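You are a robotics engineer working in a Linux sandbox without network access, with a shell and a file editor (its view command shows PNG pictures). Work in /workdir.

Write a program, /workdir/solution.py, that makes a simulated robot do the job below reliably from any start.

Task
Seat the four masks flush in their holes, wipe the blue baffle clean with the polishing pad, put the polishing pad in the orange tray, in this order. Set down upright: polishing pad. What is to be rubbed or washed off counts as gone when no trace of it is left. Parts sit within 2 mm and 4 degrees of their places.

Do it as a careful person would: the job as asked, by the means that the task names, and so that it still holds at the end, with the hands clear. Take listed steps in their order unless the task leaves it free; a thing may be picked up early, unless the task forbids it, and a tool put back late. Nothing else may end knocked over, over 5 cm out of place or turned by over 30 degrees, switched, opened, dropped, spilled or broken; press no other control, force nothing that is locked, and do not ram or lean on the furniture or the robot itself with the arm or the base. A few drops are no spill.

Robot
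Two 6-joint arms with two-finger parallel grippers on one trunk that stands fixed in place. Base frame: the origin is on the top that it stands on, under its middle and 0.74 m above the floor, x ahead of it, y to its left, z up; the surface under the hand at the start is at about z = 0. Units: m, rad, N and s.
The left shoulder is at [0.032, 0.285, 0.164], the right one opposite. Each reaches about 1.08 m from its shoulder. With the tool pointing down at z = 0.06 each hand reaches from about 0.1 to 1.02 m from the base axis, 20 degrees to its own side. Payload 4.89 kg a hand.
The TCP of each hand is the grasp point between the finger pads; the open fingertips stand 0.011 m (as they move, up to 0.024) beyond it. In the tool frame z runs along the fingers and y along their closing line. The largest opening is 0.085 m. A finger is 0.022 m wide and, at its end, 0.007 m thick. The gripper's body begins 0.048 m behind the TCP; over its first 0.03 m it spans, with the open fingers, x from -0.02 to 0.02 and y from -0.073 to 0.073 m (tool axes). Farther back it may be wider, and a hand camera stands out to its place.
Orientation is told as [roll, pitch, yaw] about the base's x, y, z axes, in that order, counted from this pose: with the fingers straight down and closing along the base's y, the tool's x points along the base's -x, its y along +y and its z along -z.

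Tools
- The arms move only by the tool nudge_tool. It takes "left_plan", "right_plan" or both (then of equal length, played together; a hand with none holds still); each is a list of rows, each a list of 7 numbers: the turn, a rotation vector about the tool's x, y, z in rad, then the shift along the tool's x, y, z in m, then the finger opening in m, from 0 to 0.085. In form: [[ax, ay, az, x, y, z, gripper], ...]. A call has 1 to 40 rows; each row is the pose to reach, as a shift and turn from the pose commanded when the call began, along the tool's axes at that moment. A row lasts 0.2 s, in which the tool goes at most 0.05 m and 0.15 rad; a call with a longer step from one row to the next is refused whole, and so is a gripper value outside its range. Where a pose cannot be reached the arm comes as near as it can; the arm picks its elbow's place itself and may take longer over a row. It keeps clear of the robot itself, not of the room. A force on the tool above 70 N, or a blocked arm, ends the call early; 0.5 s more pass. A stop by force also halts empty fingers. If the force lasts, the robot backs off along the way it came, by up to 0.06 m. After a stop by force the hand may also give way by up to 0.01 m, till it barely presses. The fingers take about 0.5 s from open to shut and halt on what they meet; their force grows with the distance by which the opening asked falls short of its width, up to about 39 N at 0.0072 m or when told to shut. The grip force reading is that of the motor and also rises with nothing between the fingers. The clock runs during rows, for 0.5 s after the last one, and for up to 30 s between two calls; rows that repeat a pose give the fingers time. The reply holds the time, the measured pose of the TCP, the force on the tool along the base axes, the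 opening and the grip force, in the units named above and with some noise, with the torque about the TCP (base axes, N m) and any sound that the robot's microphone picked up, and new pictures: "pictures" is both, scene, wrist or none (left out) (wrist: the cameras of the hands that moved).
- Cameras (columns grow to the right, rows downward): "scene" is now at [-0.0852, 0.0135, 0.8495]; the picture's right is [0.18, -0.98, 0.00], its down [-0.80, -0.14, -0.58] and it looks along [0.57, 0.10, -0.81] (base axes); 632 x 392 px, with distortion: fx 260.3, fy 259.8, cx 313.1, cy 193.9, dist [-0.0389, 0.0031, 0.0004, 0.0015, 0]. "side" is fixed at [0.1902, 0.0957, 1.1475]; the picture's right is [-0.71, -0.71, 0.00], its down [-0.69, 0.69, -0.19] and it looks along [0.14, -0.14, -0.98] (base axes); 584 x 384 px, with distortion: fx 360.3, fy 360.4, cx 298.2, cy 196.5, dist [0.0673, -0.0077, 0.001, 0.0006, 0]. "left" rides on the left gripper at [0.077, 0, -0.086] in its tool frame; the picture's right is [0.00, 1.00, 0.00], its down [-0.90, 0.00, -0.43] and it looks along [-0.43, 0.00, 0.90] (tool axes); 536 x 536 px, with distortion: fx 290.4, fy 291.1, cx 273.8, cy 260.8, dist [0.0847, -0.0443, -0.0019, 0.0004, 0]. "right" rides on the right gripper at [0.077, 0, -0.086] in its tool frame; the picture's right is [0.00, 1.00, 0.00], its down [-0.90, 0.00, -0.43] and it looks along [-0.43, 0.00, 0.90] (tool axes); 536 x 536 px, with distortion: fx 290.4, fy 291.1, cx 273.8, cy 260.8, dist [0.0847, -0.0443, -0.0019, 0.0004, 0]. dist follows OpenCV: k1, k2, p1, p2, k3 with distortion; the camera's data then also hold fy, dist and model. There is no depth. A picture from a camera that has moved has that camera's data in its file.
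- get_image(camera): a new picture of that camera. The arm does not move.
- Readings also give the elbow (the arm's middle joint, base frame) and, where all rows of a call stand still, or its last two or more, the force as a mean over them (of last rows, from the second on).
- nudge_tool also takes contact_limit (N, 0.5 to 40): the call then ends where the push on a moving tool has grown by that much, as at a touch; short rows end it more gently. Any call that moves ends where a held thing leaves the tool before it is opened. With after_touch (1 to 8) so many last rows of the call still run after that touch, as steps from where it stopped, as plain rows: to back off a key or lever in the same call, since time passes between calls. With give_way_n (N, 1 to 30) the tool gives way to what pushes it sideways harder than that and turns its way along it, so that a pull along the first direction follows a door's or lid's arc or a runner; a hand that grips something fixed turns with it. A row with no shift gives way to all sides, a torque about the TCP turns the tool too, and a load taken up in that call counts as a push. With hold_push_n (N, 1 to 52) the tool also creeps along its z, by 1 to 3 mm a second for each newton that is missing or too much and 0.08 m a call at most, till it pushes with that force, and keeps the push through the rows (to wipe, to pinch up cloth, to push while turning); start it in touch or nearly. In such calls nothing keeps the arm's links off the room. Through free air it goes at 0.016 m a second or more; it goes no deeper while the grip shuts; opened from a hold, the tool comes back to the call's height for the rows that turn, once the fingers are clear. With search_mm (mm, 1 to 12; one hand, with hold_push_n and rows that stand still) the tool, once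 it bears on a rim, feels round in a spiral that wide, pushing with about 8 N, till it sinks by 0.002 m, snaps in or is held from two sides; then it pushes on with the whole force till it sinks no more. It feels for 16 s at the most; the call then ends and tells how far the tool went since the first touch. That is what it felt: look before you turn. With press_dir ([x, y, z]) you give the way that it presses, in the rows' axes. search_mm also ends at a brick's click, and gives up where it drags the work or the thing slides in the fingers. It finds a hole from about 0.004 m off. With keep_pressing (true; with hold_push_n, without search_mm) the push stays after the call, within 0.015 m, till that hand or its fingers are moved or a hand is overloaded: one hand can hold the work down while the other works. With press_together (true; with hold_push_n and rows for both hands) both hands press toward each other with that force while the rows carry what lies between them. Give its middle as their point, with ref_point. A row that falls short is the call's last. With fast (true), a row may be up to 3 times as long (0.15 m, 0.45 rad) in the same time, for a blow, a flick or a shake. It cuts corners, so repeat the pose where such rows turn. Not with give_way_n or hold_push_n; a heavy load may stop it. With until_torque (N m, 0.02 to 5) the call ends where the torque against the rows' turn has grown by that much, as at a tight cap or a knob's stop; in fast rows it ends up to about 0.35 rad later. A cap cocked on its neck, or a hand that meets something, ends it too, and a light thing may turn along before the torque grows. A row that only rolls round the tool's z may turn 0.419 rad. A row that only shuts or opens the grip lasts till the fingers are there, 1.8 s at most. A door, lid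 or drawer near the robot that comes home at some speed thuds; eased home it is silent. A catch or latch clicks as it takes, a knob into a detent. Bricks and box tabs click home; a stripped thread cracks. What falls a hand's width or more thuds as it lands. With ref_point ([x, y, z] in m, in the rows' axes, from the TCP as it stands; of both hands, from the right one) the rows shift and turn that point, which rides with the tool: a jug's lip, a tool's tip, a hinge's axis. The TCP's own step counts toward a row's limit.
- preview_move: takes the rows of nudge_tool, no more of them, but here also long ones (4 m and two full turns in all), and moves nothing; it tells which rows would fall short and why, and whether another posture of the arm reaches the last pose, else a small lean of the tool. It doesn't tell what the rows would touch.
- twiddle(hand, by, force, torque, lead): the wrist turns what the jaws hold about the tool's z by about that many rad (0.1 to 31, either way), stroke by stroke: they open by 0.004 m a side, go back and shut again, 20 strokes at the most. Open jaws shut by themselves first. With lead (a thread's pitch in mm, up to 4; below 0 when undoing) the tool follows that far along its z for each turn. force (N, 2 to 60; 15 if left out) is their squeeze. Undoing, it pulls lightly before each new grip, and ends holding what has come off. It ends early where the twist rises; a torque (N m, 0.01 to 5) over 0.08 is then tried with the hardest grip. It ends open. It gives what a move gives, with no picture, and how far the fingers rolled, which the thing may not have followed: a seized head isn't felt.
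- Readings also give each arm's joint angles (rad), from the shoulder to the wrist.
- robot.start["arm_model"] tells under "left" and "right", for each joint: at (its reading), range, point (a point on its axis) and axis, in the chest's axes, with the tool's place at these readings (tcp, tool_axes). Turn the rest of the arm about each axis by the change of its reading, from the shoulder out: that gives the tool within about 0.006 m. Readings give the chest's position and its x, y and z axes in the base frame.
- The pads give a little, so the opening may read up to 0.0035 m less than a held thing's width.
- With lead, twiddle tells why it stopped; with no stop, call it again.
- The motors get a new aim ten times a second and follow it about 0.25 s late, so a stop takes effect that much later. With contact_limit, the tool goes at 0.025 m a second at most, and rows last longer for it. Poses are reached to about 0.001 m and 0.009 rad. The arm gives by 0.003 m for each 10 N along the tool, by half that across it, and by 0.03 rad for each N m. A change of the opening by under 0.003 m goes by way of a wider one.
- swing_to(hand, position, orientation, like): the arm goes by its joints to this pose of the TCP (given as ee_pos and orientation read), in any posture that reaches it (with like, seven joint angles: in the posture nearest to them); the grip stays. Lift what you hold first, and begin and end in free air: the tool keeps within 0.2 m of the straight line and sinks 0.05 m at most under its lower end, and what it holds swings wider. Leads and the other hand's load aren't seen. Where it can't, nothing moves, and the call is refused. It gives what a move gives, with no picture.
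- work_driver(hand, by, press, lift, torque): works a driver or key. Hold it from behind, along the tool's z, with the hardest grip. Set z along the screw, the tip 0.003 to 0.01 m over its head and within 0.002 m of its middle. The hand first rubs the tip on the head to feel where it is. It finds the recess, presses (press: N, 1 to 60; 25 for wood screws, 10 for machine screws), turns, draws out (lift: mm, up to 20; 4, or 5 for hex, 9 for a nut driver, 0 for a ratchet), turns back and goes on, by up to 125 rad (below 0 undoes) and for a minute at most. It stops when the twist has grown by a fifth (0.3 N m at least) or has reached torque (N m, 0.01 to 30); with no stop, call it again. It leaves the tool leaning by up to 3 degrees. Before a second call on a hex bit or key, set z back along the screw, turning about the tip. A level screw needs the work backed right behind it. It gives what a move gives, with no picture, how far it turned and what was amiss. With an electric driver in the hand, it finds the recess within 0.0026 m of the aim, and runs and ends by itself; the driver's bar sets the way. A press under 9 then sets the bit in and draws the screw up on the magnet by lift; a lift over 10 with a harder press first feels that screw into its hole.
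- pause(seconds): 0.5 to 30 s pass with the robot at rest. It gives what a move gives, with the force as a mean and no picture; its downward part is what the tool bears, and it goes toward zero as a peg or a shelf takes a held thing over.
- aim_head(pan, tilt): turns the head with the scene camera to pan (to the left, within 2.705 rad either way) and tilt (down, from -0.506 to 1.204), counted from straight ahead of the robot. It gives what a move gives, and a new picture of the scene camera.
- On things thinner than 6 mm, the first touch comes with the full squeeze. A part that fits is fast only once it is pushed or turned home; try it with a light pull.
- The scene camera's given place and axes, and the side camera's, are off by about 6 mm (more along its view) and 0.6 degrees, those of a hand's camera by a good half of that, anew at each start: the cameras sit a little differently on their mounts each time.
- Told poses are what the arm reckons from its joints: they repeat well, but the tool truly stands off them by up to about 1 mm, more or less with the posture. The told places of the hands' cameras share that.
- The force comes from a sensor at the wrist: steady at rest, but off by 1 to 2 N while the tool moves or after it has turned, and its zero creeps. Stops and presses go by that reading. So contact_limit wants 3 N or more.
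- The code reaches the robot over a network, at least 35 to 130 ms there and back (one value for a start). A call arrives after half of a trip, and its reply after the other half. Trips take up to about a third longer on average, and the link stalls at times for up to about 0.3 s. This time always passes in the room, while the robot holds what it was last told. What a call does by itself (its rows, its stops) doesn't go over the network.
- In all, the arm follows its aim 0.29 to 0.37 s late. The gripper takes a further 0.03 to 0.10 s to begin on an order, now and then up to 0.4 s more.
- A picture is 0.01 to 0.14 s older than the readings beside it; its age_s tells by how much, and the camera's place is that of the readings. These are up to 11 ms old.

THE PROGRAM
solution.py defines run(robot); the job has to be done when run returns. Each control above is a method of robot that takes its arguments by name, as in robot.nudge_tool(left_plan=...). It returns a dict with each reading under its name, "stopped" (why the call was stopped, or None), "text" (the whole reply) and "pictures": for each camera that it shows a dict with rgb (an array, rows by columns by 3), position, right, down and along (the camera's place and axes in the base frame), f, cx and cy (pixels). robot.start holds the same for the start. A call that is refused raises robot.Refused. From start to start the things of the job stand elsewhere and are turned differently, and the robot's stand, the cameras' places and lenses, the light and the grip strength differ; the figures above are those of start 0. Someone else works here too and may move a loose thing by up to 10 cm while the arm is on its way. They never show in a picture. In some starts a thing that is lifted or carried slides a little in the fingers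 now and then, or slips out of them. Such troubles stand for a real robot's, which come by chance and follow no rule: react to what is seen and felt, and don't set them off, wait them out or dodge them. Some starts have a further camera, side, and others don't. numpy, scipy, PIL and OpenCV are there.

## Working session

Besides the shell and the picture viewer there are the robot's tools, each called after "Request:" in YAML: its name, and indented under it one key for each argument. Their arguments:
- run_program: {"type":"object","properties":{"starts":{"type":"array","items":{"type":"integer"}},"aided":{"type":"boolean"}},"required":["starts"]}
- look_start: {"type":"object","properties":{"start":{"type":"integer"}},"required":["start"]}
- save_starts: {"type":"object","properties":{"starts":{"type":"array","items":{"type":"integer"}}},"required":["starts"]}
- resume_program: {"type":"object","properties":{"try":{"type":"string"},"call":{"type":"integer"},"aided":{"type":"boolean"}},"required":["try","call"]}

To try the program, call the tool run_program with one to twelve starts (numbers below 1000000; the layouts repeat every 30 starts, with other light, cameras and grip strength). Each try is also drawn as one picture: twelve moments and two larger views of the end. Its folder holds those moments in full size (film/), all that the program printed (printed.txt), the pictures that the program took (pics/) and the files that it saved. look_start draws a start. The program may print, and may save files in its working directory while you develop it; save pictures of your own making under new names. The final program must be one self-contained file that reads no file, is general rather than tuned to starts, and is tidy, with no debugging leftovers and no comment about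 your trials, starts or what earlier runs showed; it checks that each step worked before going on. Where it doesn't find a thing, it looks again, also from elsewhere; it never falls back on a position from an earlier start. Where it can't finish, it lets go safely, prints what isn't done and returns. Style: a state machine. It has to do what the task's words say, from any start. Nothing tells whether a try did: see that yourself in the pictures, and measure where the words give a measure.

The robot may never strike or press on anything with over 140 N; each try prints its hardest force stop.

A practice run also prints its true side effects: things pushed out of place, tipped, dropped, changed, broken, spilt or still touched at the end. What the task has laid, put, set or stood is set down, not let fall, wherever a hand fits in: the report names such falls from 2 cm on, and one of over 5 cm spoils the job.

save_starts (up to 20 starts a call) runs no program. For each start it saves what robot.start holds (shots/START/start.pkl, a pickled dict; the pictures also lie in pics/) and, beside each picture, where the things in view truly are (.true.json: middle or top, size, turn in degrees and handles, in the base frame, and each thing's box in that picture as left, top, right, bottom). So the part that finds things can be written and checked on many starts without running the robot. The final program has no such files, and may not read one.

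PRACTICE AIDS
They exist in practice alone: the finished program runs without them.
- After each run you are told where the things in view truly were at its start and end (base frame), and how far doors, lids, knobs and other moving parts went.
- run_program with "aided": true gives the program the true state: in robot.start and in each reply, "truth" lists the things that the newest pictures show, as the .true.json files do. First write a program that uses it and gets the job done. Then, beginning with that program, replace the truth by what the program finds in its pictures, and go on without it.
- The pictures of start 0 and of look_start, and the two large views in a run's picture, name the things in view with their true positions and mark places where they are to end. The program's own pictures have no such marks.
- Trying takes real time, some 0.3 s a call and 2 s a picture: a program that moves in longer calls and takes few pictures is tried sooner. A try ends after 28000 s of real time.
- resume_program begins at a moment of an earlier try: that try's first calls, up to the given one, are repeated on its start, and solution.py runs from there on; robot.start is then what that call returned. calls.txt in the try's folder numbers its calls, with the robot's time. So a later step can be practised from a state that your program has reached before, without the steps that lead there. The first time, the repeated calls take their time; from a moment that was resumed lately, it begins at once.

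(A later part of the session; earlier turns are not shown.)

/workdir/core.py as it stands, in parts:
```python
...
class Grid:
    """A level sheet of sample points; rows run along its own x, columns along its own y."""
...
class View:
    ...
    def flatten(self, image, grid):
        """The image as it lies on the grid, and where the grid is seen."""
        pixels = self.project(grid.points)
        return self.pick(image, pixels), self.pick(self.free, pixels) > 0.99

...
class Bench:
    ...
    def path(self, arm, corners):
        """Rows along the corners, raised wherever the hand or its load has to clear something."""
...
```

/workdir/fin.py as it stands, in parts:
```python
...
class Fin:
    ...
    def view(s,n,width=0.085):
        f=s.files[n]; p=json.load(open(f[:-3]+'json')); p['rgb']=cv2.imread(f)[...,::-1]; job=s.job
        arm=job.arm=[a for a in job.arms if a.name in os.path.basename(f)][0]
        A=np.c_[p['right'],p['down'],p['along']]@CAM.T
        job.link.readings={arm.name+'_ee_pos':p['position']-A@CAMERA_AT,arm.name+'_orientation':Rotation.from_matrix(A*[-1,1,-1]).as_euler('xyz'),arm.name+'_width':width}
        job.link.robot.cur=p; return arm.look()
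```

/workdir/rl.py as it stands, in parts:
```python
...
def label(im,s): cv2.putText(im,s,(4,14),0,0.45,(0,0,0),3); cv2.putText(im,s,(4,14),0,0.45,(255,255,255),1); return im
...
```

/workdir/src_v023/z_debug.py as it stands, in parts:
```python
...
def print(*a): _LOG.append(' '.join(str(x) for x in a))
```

Request:
run_program:
  starts: [3000,4111,5222,6333,7444,8555,9666,10777,11888,12999,14110,15221]
  aided: false

```text
start 3000: the program ran to its end; ended at 443 s after 212 calls; force stops 0; side effects: none; picture: runs/024_start3000/film.png
truly, at the start (base frame, m): woofer mask middle [0.248, 0.39, 0.014], turned -125.0 degrees; woofer mask middle [0.499, 0.349, 0.014], turned -75.0 degrees; tweeter mask middle [0.24, -0.255, 0.014], turned -55.0 degrees; port mask middle [0.242, -0.384, 0.013], turned -115.0 degrees; polishing pad middle [0.354, -0.255, 0.03], turned -96.0 degrees; blue baffle middle [0.302, 0.035, 0.014], turned -90.0 degrees; orange tray top [0.365, -0.37, 0.004], turned -90.0 degrees; notebook middle [0.6, -0.435, 0.007], turned -6.0 degrees; leaflet middle [0.555, 0.031, 0.133], turned -87.0 degrees; orange tray middle [0.365, -0.37, 0.009], turned -90.0 degrees; pen pot middle [0.61, 0.535, 0.049], turned -90.0 degrees
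truly, at the end (base frame, m): woofer mask middle [0.33, -0.048, 0.031], turned -125.0 degrees; woofer mask middle [0.331, 0.162, 0.031], turned -75.0 degrees; tweeter mask middle [0.33, 0.057, 0.031], turned -90.0 degrees; port mask middle [0.33, -0.14, 0.03], turned -90.0 degrees; polishing pad middle [0.362, -0.37, 0.034], turned -140.0 degrees; blue baffle middle [0.302, 0.035, 0.014], turned -90.0 degrees; orange tray top [0.365, -0.37, 0.004], turned -90.0 degrees; orange tray middle [0.365, -0.37, 0.009], turned -90.0 degrees; pen pot middle [0.61, 0.535, 0.049], turned -90.0 degrees; notebook middle [0.6, -0.435, 0.007], turned -6.0 degrees
grip: the fingers did not shut on the port mask
Done: masks seated, baffle clean, pad upright in the tray.

start 4111: the program ran to its end; ended at 415 s after 191 calls; force stops 0; side effects: none; picture: runs/024_start4111/film.png
truly, at the start (base frame, m): woofer mask middle [0.211, 0.387, 0.014], turned -95.0 degrees; woofer mask middle [0.462, 0.364, 0.014], turned -83.0 degrees; tweeter mask middle [0.199, -0.26, 0.014], turned -49.0 degrees; port mask middle [0.237, -0.369, 0.013], turned -98.0 degrees; polishing pad middle [0.369, -0.239, 0.03], turned -86.0 degrees; blue baffle middle [0.302, 0.035, 0.014], turned -90.0 degrees; orange tray top [0.365, -0.37, 0.004], turned -90.0 degrees; orange tray middle [0.365, -0.37, 0.009], turned -90.0 degrees; leaflet middle [0.556, -0.005, 0.133], turned -85.0 degrees; notebook middle [0.6, -0.435, 0.007], turned -6.0 degrees; pen pot middle [0.61, 0.535, 0.049], turned -90.0 degrees
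truly, at the end (base frame, m): woofer mask middle [0.33, -0.048, 0.031], turned -94.0 degrees; woofer mask middle [0.331, 0.162, 0.031], turned -83.0 degrees; tweeter mask middle [0.331, 0.057, 0.031], turned -90.0 degrees; port mask middle [0.331, -0.14, 0.03], turned -90.0 degrees; polishing pad middle [0.363, -0.367, 0.034], turned -131.0 degrees; blue baffle middle [0.302, 0.035, 0.014], turned -90.0 degrees; orange tray top [0.365, -0.37, 0.004], turned -90.0 degrees; orange tray middle [0.365, -0.37, 0.009], turned -90.0 degrees; pen pot middle [0.61, 0.535, 0.049], turned -90.0 degrees; notebook middle [0.6, -0.435, 0.007], turned -6.0 degrees
Done: masks seated, baffle clean, pad upright in the tray.

start 5222: the program ran to its end; ended at 424 s after 183 calls; force stops 0; side effects: none; picture: runs/024_start5222/film.png
truly, at the start (base frame, m): woofer mask middle [0.188, 0.361, 0.014], turned -90.0 degrees; woofer mask middle [0.538, 0.321, 0.014], turned -111.0 degrees; tweeter mask middle [0.225, -0.252, 0.014], turned -57.0 degrees; port mask middle [0.118, -0.241, 0.013], turned -85.0 degrees; polishing pad middle [0.397, -0.259, 0.03], turned -103.0 degrees; blue baffle middle [0.302, 0.035, 0.014], turned -90.0 degrees; orange tray top [0.365, -0.37, 0.004], turned -90.0 degrees; notebook middle [0.6, -0.435, 0.007], turned -6.0 degrees; leaflet middle [0.567, -0.077, 0.133], turned -92.0 degrees; orange tray middle [0.365, -0.37, 0.009], turned -90.0 degrees
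truly, at the end (base frame, m): woofer mask middle [0.33, -0.048, 0.031], turned -90.0 degrees; woofer mask middle [0.33, 0.163, 0.031], turned -105.0 degrees; tweeter mask middle [0.33, 0.057, 0.031], turned -90.0 degrees; port mask middle [0.331, -0.139, 0.03], turned -90.0 degrees; polishing pad middle [0.362, -0.371, 0.034], turned -103.0 degrees; blue baffle middle [0.302, 0.035, 0.014], turned -90.0 degrees; orange tray top [0.365, -0.37, 0.004], turned -90.0 degrees; orange tray middle [0.365, -0.37, 0.009], turned -90.0 degrees; pen pot middle [0.61, 0.535, 0.049], turned -90.0 degrees; notebook middle [0.6, -0.435, 0.007], turned -6.0 degrees
the woofer mask bears on the rim; feeling for the hole
the port mask bears on the rim; feeling for the hole
Done: masks seated, baffle clean, pad upright in the tray.

start 6333: the program ran to its end; ended at 504 s after 235 calls; force stops 0; side effects: none; picture: runs/024_start6333/film.png
truly, at the start (base frame, m): woofer mask middle [0.191, 0.346, 0.014], turned -75.0 degrees; woofer mask middle [0.357, 0.347, 0.014], turned -89.0 degrees; tweeter mask middle [0.271, -0.252, 0.014], turned -53.0 degrees; port mask middle [0.138, -0.245, 0.013], turned -139.0 degrees; polishing pad middle [0.388, -0.253, 0.03], turned -117.0 degrees; blue baffle middle [0.302, 0.035, 0.014], turned -90.0 degrees; orange tray top [0.365, -0.37, 0.004], turned -90.0 degrees; leaflet middle [0.593, 0.066, 0.133], turned -94.0 degrees; notebook middle [0.6, -0.435, 0.007], turned -6.0 degrees; orange tray middle [0.365, -0.37, 0.009], turned -90.0 degrees
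truly, at the end (base frame, m): woofer mask middle [0.33, -0.048, 0.031], turned -74.0 degrees; woofer mask middle [0.33, 0.162, 0.031], turned -89.0 degrees; tweeter mask middle [0.331, 0.057, 0.031], turned -90.0 degrees; port mask middle [0.33, -0.14, 0.03], turned -90.0 degrees; polishing pad middle [0.364, -0.37, 0.034], turned -165.0 degrees; blue baffle middle [0.302, 0.035, 0.014], turned -90.0 degrees; orange tray top [0.365, -0.37, 0.004], turned -90.0 degrees; orange tray middle [0.365, -0.37, 0.009], turned -90.0 degrees; pen pot middle [0.61, 0.535, 0.049], turned -90.0 degrees; notebook middle [0.6, -0.435, 0.007], turned -6.0 degrees
the woofer mask has slid in the fingers
grip: the fingers did not shut on the polishing pad
wipe: the polishing pad met something on its way
Done: masks seated, baffle clean, pad upright in the tray.

start 7444: the program ran to its end; ended at 432 s after 192 calls; force stops 0; side effects: none; picture: runs/024_start7444/film.png
truly, at the start (base frame, m): woofer mask middle [0.254, 0.37, 0.014], turned -78.0 degrees; woofer mask middle [0.454, 0.361, 0.014], turned -57.0 degrees; tweeter mask middle [0.247, -0.256, 0.014], turned -50.0 degrees; port mask middle [0.195, -0.375, 0.013], turned -119.0 degrees; polishing pad middle [0.378, -0.246, 0.03], turned -90.0 degrees; blue baffle middle [0.302, 0.035, 0.014], turned -90.0 degrees; orange tray top [0.365, -0.37, 0.004], turned -90.0 degrees; leaflet middle [0.57, -0.008, 0.133], turned -93.0 degrees; notebook middle [0.6, -0.435, 0.007], turned -6.0 degrees; orange tray middle [0.365, -0.37, 0.009], turned -90.0 degrees
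truly, at the end (base frame, m): woofer mask middle [0.33, -0.049, 0.031], turned -78.0 degrees; woofer mask middle [0.331, 0.162, 0.031], turned -57.0 degrees; tweeter mask middle [0.33, 0.057, 0.031], turned -90.0 degrees; port mask middle [0.33, -0.139, 0.03], turned -90.0 degrees; polishing pad middle [0.364, -0.371, 0.034], turned -104.0 degrees; blue baffle middle [0.302, 0.035, 0.014], turned -90.0 degrees; orange tray top [0.365, -0.37, 0.004], turned -90.0 degrees; orange tray middle [0.365, -0.37, 0.009], turned -90.0 degrees; pen pot middle [0.61, 0.535, 0.049], turned -90.0 degrees; notebook middle [0.6, -0.435, 0.007], turned -6.0 degrees
grip: the fingers did not shut on the polishing pad
Done: masks seated, baffle clean, pad upright in the tray.

start 8555: the program ran to its end; ended at 404 s after 179 calls; force stops 0; side effects: none; picture: runs/024_start8555/film.png
truly, at the start (base frame, m): woofer mask middle [0.21, 0.362, 0.014], turned -79.0 degrees; woofer mask middle [0.492, 0.356, 0.014], turned -102.0 degrees; tweeter mask middle [0.217, -0.259, 0.014], turned -53.0 degrees; port mask middle [0.115, -0.245, 0.013], turned -104.0 degrees; polishing pad middle [0.39, -0.236, 0.03], turned -79.0 degrees; blue baffle middle [0.302, 0.035, 0.014], turned -90.0 degrees; orange tray top [0.365, -0.37, 0.004], turned -90.0 degrees; leaflet middle [0.568, 0.014, 0.133], turned -85.0 degrees; orange tray middle [0.365, -0.37, 0.009], turned -90.0 degrees; notebook middle [0.6, -0.435, 0.007], turned -6.0 degrees
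truly, at the end (base frame, m): woofer mask middle [0.33, -0.048, 0.031], turned -79.0 degrees; woofer mask middle [0.33, 0.162, 0.031], turned -102.0 degrees; tweeter mask middle [0.33, 0.056, 0.031], turned -90.0 degrees; port mask middle [0.33, -0.139, 0.03], turned -90.0 degrees; polishing pad middle [0.364, -0.371, 0.034], turned -125.0 degrees; blue baffle middle [0.302, 0.035, 0.014], turned -90.0 degrees; orange tray top [0.365, -0.37, 0.004], turned -90.0 degrees; orange tray middle [0.365, -0.37, 0.009], turned -90.0 degrees; pen pot middle [0.61, 0.535, 0.049], turned -90.0 degrees; notebook middle [0.6, -0.435, 0.007], turned -6.0 degrees
Done: masks seated, baffle clean, pad upright in the tray.

start 9666: the program ran to its end; ended at 442 s after 196 calls; force stops 0; side effects: none; picture: runs/024_start9666/film.png
truly, at the start (base frame, m): woofer mask middle [0.214, 0.371, 0.014], turned -62.0 degrees; woofer mask middle [0.469, 0.378, 0.014], turned -79.0 degrees; tweeter mask middle [0.24, -0.255, 0.014], turned -55.0 degrees; port mask middle [0.212, -0.392, 0.013], turned -100.0 degrees; polishing pad middle [0.333, -0.256, 0.03], turned -91.0 degrees; blue baffle middle [0.302, 0.035, 0.014], turned -90.0 degrees; orange tray top [0.365, -0.37, 0.004], turned -90.0 degrees; leaflet middle [0.541, 0.0, 0.133], turned -89.0 degrees; notebook middle [0.6, -0.435, 0.007], turned -6.0 degrees; orange tray middle [0.365, -0.37, 0.009], turned -90.0 degrees
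truly, at the end (base frame, m): woofer mask middle [0.331, -0.049, 0.031], turned -62.0 degrees; woofer mask middle [0.331, 0.162, 0.031], turned -86.0 degrees; tweeter mask middle [0.33, 0.057, 0.031], turned -90.0 degrees; port mask middle [0.33, -0.14, 0.03], turned -90.0 degrees; polishing pad middle [0.365, -0.37, 0.034], turned -133.0 degrees; blue baffle middle [0.302, 0.035, 0.014], turned -90.0 degrees; orange tray top [0.365, -0.37, 0.004], turned -90.0 degrees; orange tray middle [0.365, -0.37, 0.009], turned -90.0 degrees; pen pot middle [0.61, 0.535, 0.049], turned -90.0 degrees; notebook middle [0.6, -0.435, 0.007], turned -6.0 degrees
the polishing pad has slid in the fingers
Done: masks seated, baffle clean, pad upright in the tray.

start 10777: the program ran to its end; ended at 404 s after 181 calls; force stops 0; side effects: none; picture: runs/024_start10777/film.png
truly, at the start (base frame, m): woofer mask middle [0.256, 0.359, 0.014], turned -109.0 degrees; woofer mask middle [0.439, 0.343, 0.014], turned -117.0 degrees; tweeter mask middle [0.19, -0.251, 0.014], turned -80.0 degrees; port mask middle [0.239, -0.403, 0.013], turned -111.0 degrees; polishing pad middle [0.356, -0.26, 0.03], turned -90.0 degrees; blue baffle middle [0.302, 0.035, 0.014], turned -90.0 degrees; orange tray top [0.365, -0.37, 0.004], turned -90.0 degrees; leaflet middle [0.574, 0.031, 0.133], turned -87.0 degrees; notebook middle [0.6, -0.435, 0.007], turned -6.0 degrees; orange tray middle [0.365, -0.37, 0.009], turned -90.0 degrees
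truly, at the end (base frame, m): woofer mask middle [0.33, -0.048, 0.031], turned -109.0 degrees; woofer mask middle [0.33, 0.162, 0.031], turned -117.0 degrees; tweeter mask middle [0.331, 0.057, 0.031], turned -89.0 degrees; port mask middle [0.33, -0.14, 0.03], turned -91.0 degrees; polishing pad middle [0.365, -0.37, 0.034], turned -135.0 degrees; blue baffle middle [0.302, 0.035, 0.014], turned -90.0 degrees; orange tray top [0.365, -0.37, 0.004], turned -90.0 degrees; orange tray middle [0.365, -0.37, 0.009], turned -90.0 degrees; pen pot middle [0.61, 0.535, 0.049], turned -90.0 degrees; notebook middle [0.6, -0.435, 0.007], turned -6.0 degrees
Done: masks seated, baffle clean, pad upright in the tray.

start 11888: the program ran to its end; ended at 402 s after 183 calls; force stops 0; side effects: none; picture: runs/024_start11888/film.png
truly, at the start (base frame, m): woofer mask middle [0.184, 0.339, 0.014], turned -85.0 degrees; woofer mask middle [0.353, 0.348, 0.014], turned -102.0 degrees; tweeter mask middle [0.208, -0.25, 0.014], turned -58.0 degrees; port mask middle [0.246, -0.367, 0.013], turned -106.0 degrees; polishing pad middle [0.38, -0.245, 0.03], turned -83.0 degrees; blue baffle middle [0.302, 0.035, 0.014], turned -90.0 degrees; orange tray top [0.365, -0.37, 0.004], turned -90.0 degrees; leaflet middle [0.578, -0.036, 0.133], turned -89.0 degrees; orange tray middle [0.365, -0.37, 0.009], turned -90.0 degrees; notebook middle [0.6, -0.435, 0.007], turned -6.0 degrees
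truly, at the end (base frame, m): woofer mask middle [0.33, -0.048, 0.031], turned -85.0 degrees; woofer mask middle [0.33, 0.162, 0.031], turned -103.0 degrees; tweeter mask middle [0.33, 0.057, 0.031], turned -90.0 degrees; port mask middle [0.33, -0.14, 0.03], turned -90.0 degrees; polishing pad middle [0.363, -0.37, 0.034], turned -128.0 degrees; blue baffle middle [0.302, 0.035, 0.014], turned -90.0 degrees; orange tray top [0.365, -0.37, 0.004], turned -90.0 degrees; orange tray middle [0.365, -0.37, 0.009], turned -90.0 degrees; pen pot middle [0.61, 0.535, 0.049], turned -90.0 degrees; notebook middle [0.6, -0.435, 0.007], turned -6.0 degrees
Done: masks seated, baffle clean, pad upright in the tray.

start 12999: the program ran to its end; ended at 423 s after 179 calls; force stops 0; side effects: none; picture: runs/024_start12999/film.png
truly, at the start (base frame, m): woofer mask middle [0.25, 0.389, 0.014], turned -79.0 degrees; woofer mask middle [0.521, 0.365, 0.014], turned -60.0 degrees; tweeter mask middle [0.237, -0.261, 0.014], turned -65.0 degrees; port mask middle [0.134, -0.241, 0.013], turned -127.0 degrees; polishing pad middle [0.422, -0.261, 0.03], turned -120.0 degrees; blue baffle middle [0.302, 0.035, 0.014], turned -90.0 degrees; orange tray top [0.365, -0.37, 0.004], turned -90.0 degrees; notebook middle [0.6, -0.435, 0.007], turned -6.0 degrees; leaflet middle [0.596, -0.046, 0.133], turned -85.0 degrees; orange tray middle [0.365, -0.37, 0.009], turned -90.0 degrees
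truly, at the end (base frame, m): woofer mask middle [0.331, -0.049, 0.031], turned -78.0 degrees; woofer mask middle [0.331, 0.161, 0.031], turned -59.0 degrees; tweeter mask middle [0.33, 0.057, 0.031], turned -90.0 degrees; port mask middle [0.331, -0.141, 0.03], turned -90.0 degrees; polishing pad middle [0.365, -0.371, 0.034], turned -135.0 degrees; blue baffle middle [0.302, 0.034, 0.014], turned -90.0 degrees; orange tray top [0.365, -0.37, 0.004], turned -90.0 degrees; orange tray middle [0.365, -0.37, 0.009], turned -90.0 degrees; pen pot middle [0.61, 0.535, 0.049], turned -90.0 degrees; notebook middle [0.6, -0.435, 0.007], turned -6.0 degrees
the port mask bears on the rim; feeling for the hole
Done: masks seated, baffle clean, pad upright in the tray.

start 14110: the program ran to its end; ended at 450 s after 192 calls; force stops 0; side effects: none; picture: runs/024_start14110/film.png
truly, at the start (base frame, m): woofer mask middle [0.238, 0.373, 0.014], turned -84.0 degrees; woofer mask middle [0.483, 0.339, 0.014], turned -97.0 degrees; tweeter mask middle [0.239, -0.257, 0.014], turned -60.0 degrees; port mask middle [0.224, -0.387, 0.013], turned -102.0 degrees; polishing pad middle [0.382, -0.248, 0.03], turned -119.0 degrees; blue baffle middle [0.302, 0.035, 0.014], turned -90.0 degrees; orange tray top [0.365, -0.37, 0.004], turned -90.0 degrees; leaflet middle [0.577, -0.033, 0.133], turned -95.0 degrees; notebook middle [0.6, -0.435, 0.007], turned -6.0 degrees; orange tray middle [0.365, -0.37, 0.009], turned -90.0 degrees
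truly, at the end (base frame, m): woofer mask middle [0.33, -0.048, 0.031], turned -83.0 degrees; woofer mask middle [0.33, 0.162, 0.031], turned -95.0 degrees; tweeter mask middle [0.33, 0.056, 0.031], turned -90.0 degrees; port mask middle [0.33, -0.14, 0.03], turned -90.0 degrees; polishing pad middle [0.365, -0.369, 0.034], turned -120.0 degrees; blue baffle middle [0.302, 0.035, 0.014], turned -90.0 degrees; orange tray top [0.365, -0.37, 0.004], turned -90.0 degrees; orange tray middle [0.365, -0.37, 0.009], turned -90.0 degrees; pen pot middle [0.61, 0.535, 0.049], turned -90.0 degrees; notebook middle [0.6, -0.435, 0.007], turned -6.0 degrees
grip: the fingers did not shut on the woofer mask
Done: masks seated, baffle clean, pad upright in the tray.

start 15221: the program ran to its end; ended at 414 s after 191 calls; force stops 0; side effects: none; picture: runs/024_start15221/film.png
truly, at the start (base frame, m): woofer mask middle [0.24, 0.394, 0.014], turned -118.0 degrees; woofer mask middle [0.482, 0.337, 0.014], turned -96.0 degrees; tweeter mask middle [0.277, -0.255, 0.014], turned -59.0 degrees; port mask middle [0.222, -0.366, 0.013], turned -92.0 degrees; polishing pad middle [0.374, -0.238, 0.03], turned -85.0 degrees; blue baffle middle [0.302, 0.035, 0.014], turned -90.0 degrees; orange tray top [0.365, -0.37, 0.004], turned -90.0 degrees; leaflet middle [0.59, 0.036, 0.133], turned -85.0 degrees; orange tray middle [0.365, -0.37, 0.009], turned -90.0 degrees; pen pot middle [0.61, 0.535, 0.049], turned -90.0 degrees; notebook middle [0.6, -0.435, 0.007], turned -6.0 degrees
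truly, at the end (base frame, m): woofer mask middle [0.33, -0.048, 0.031], turned -118.0 degrees; woofer mask middle [0.33, 0.162, 0.031], turned -95.0 degrees; tweeter mask middle [0.33, 0.057, 0.031], turned -90.0 degrees; port mask middle [0.33, -0.14, 0.03], turned -90.0 degrees; polishing pad middle [0.363, -0.37, 0.034], turned -132.0 degrees; blue baffle middle [0.302, 0.035, 0.014], turned -90.0 degrees; orange tray top [0.365, -0.37, 0.004], turned -90.0 degrees; orange tray middle [0.365, -0.37, 0.009], turned -90.0 degrees; pen pot middle [0.61, 0.535, 0.049], turned -90.0 degrees; notebook middle [0.6, -0.435, 0.007], turned -6.0 degrees
Done: masks seated, baffle clean, pad upright in the tray.
```

```bash
cd /workdir && md5sum solution.py && cat fin.py && cat wipecheck.py && ls runs | grep ^024 && ls runs/024_start3000 && ls runs/024_start3000/pics | head -20
```

```text
f8dff56c926655aad8875b552a40a1ad  solution.py
"""loader for runs of the final build (no meta.pkl)"""
from rl import *
CAM=np.array([[0,1,0],[-0.9016,0,-0.4326],[-0.4326,0,0.9016]]).T
_p=R.start['pictures']['right']; _A=Rotation.from_euler('xyz',R.start['right_orientation']).as_matrix()*[-1,1,-1]
CAM=_A.T@np.c_[_p['right'],_p['down'],_p['along']]
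class Fin:
    def __init__(s,d,arms=('right',)):
        s.d=d if os.path.isdir(d) else '/workdir/runs/'+d; s.job=Job(R())
        s.files={int(os.path.basename(f)[:3]):f for f in sorted(glob.glob(s.d+'/pics/*.png')) if '/000' not in f}
        for name in arms:
            ns=[n for n,f in s.files.items() if name in os.path.basename(f)]
            if name=='right':
                v=s.view(ns.pop(0)); s.job.bench.baffle=find_baffle(v)[0]; s.job.holes=find_holes(v,s.job.bench.baffle)
            vs=[s.view(n) for n in ns[:5]]; s.job.holes=s.job.arm.holes=calibrate(vs,s.job.holes)[0]
    def view(s,n,width=0.085):
        f=s.files[n]; p=json.load(open(f[:-3]+'json')); p['rgb']=cv2.imread(f)[...,::-1]; job=s.job
        arm=job.arm=[a for a in job.arms if a.name in os.path.basename(f)][0]
        A=np.c_[p['right'],p['down'],p['along']]@CAM.T
        job.link.readings={arm.name+'_ee_pos':p['position']-A@CAMERA_AT,arm.name+'_orientation':Rotation.from_matrix(A*[-1,1,-1]).as_euler('xyz'),arm.name+'_width':width}
        job.link.robot.cur=p; return arm.look()
from rl import *
cols=[]
g=Grid([0.238,0.05],[0.04,0.16],0.0228,0.0008)
for d in sorted(glob.glob(f'runs/{sys.argv[1]}_start*')):
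    r=Run(d); row=[]
    for ids in (r.idx('calibrate','right')[:3],r.idx('check_all')[:3]):
        fl=[]
        for i in ids:
            v=r.view(i); f,s=v.flatten(v.rgb,g); m=np.median(f[s],axis=0); p=(f[...,0]-m[0])/m[2]; p[~s]=np.nan; fl.append(p)
        p=np.nan_to_num(np.nanmedian(fl,axis=0))
        row.append(label(cv2.cvtColor(np.clip(90+p*800,0,255).astype(np.uint8),cv2.COLOR_GRAY2BGR),d[9:]))
    cols.append(np.hstack(row))
cols+= [cols[0]*0]*(len(cols)%2)
cv2.imwrite('v/a.png',np.hstack([np.vstack(cols[::2]),np.vstack(cols[1::2])]))
024_start10777
024_start11888
024_start12999
024_start14110
024_start15221
024_start3000
024_start4111
024_start5222
024_start6333
024_start7444
024_start8555
024_start9666
calls.txt
film
film.png
pics
printed.txt
solution.py
000_left.json
000_left.png
000_right.json
000_right.png
000_scene.json
000_scene.png
000_side.json
000_side.png
007_right.json
007_right.png
010_right.json
010_right.png
012_right.json
012_right.png
015_right.json
015_right.png
017_right.json
017_right.png
020_right.json
020_right.png
```

View /workdir/runs/024_start3000/film.png

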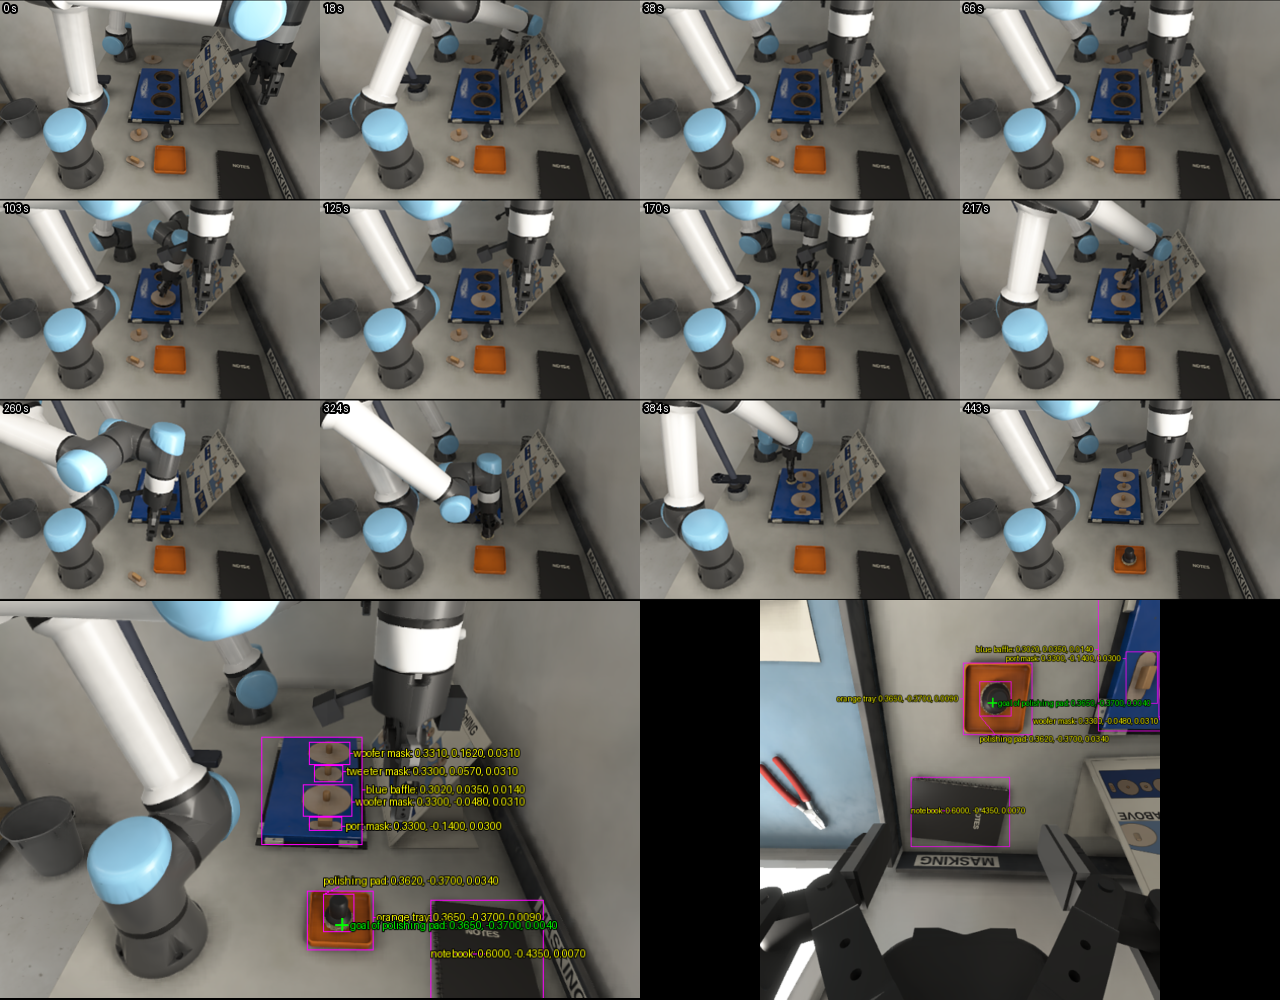

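```bash
cd /workdir && cat > wipefin.py <<'EOF'
from fin import *
cols=[]
g=Grid([0.238,0.05],[0.04,0.16],0.0228,0.0008)
for d in sorted(glob.glob(f'runs/{sys.argv[1]}_start*')):
    r=Fin(d); row=[]
    ns=[n for n,f in r.files.items() if 'right' in os.path.basename(f)]
    for ids in (ns[1:4],ns[-6:]):
        fl=[]
        for i in ids:
            v=r.view(i); f,s=v.flatten(v.rgb,g)
            if s.mean()<0.5: continue
            m=np.median(f[s],axis=0); p=(f[...,0]-m[0])/m[2]; p[~s]=np.nan; fl.append(p)
        print(d,ids,len(fl))
        p=np.nan_to_num(np.nanmedian(fl[-3:],axis=0))
        row.append(label(cv2.cvtColor(np.clip(90+p*800,0,255).astype(np.uint8),cv2.COLOR_GRAY2BGR),d[9:]))
    cols.append(np.hstack(row))
cols+= [cols[0]*0]*(len(cols)%2)
cv2.imwrite('v/a.png',np.hstack([np.vstack(cols[::2]),np.vstack(cols[1::2])]))
EOF
python wipefin.py 024 2>&1 | grep -v Warn | tail -30
```

```text
runs/024_start10777 [10, 12, 15] 3
runs/024_start10777 [197, 204, 206, 208, 210, 212] 3
runs/024_start11888 [10, 12, 15] 3
runs/024_start11888 [203, 205, 208, 210, 212, 214] 3
runs/024_start12999 [10, 12, 15] 3
runs/024_start12999 [195, 201, 204, 206, 208, 210] 3
runs/024_start14110 [10, 13, 15] 3
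runs/024_start14110 [210, 216, 218, 221, 223, 225] 3
runs/024_start15221 [10, 12, 15] 3
runs/024_start15221 [213, 215, 217, 219, 221, 223] 3
runs/024_start3000 [10, 12, 15] 3
runs/024_start3000 [234, 237, 239, 241, 243, 245] 3
runs/024_start4111 [10, 12, 15] 3
runs/024_start4111 [212, 214, 216, 218, 220, 222] 3
runs/024_start5222 [10, 12, 15] 3
runs/024_start5222 [204, 206, 208, 210, 212, 214] 3
runs/024_start6333 [10, 12, 15] 3
runs/024_start6333 [262, 264, 266, 268, 270, 272] 3
runs/024_start7444 [10, 12, 15] 3
runs/024_start7444 [210, 216, 219, 221, 223, 225] 3
runs/024_start8555 [10, 12, 15] 3
runs/024_start8555 [196, 203, 205, 207, 209, 211] 3
runs/024_start9666 [10, 12, 15] 3
runs/024_start9666 [217, 219, 221, 223, 225, 227] 3
```

View /workdir/v/a.png

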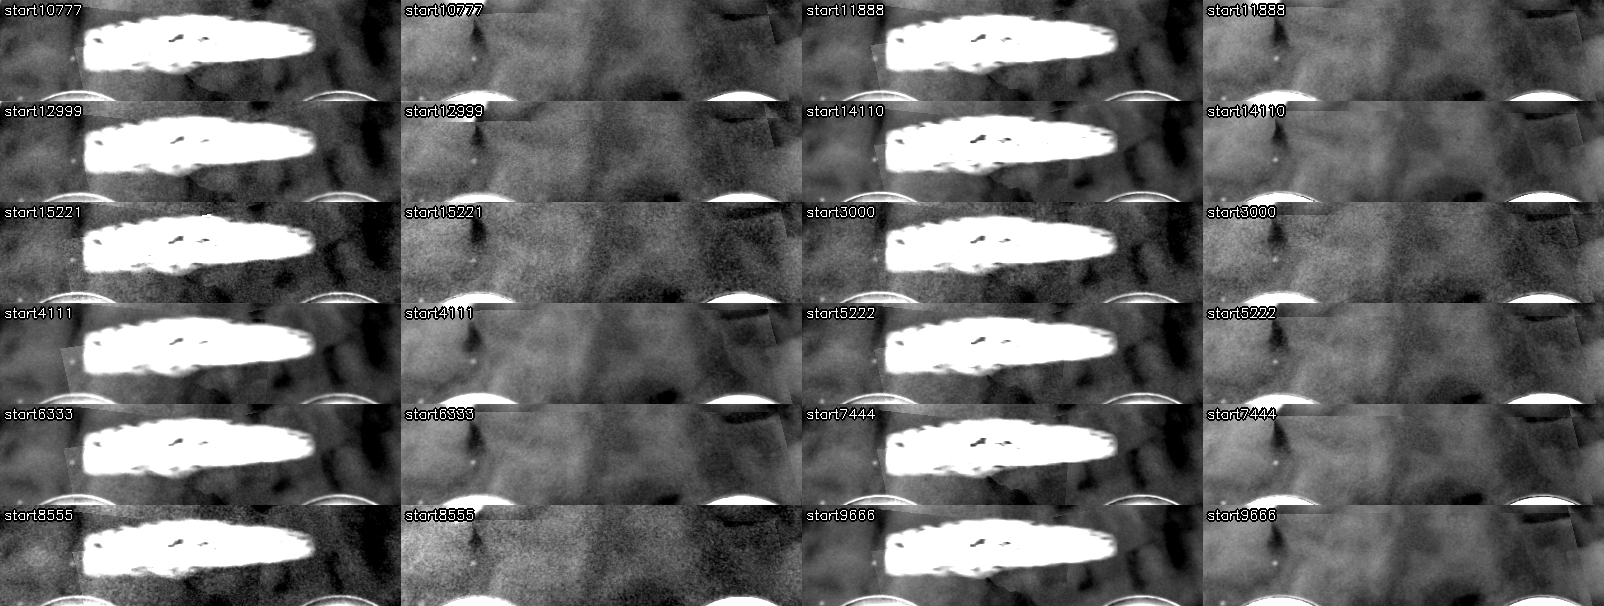

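```bash
cd /workdir && grep -n "def \|^class " solution.py | sed -n 1,200p | grep -in "wipe\|stroke\|smear\|dirt"; cat runs/024_start4111/printed.txt; cat > dot.py <<'EOF'
from fin import *
g=Grid([0.302,0.035],[0.11,0.23],0.0228,0.0005)
out=[]
for d in ['024_start4111','024_start14110']:
    r=Fin(d)
    ns=[n for n,f in r.files.items() if 'right' in os.path.basename(f)]
    fl=[]
    for i in ns[-6:]:
        v=r.view(i); f,s=v.flatten(v.rgb,g)
        if s.mean()<0.4: continue
        b=s&(f[...,2]>1.5*f[...,0])
        m=np.median(f[b],axis=0); p=(f[...,0]-m[0])/m[2]; p[~s]=np.nan; fl.append(p)
    p=np.nan_to_num(np.nanmedian(fl,axis=0))
    out.append(np.clip(90+p*800,0,255).astype(np.uint8))
cv2.imwrite('v/b.png',np.vstack(out))
EOF
python dot.py 2>&1 | grep -v Warn; python -c "
print([ (n,n%30) for n in [20022,21133,22244,23355,24466,25577,26688,27799,28910,30021,31132,32243]])"
```

```text
66:606:def find_dirt(views, grid, holes):
114:1017:    def wiped(self):
156:1515:    def strokes(self):
160:1558:    def wipe(self):
162:1585:    def check_wipe(self):
Done: masks seated, baffle clean, pad upright in the tray.
[(20022, 12), (21133, 13), (22244, 14), (23355, 15), (24466, 16), (25577, 17), (26688, 18), (27799, 19), (28910, 20), (30021, 21), (31132, 22), (32243, 23)]
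```

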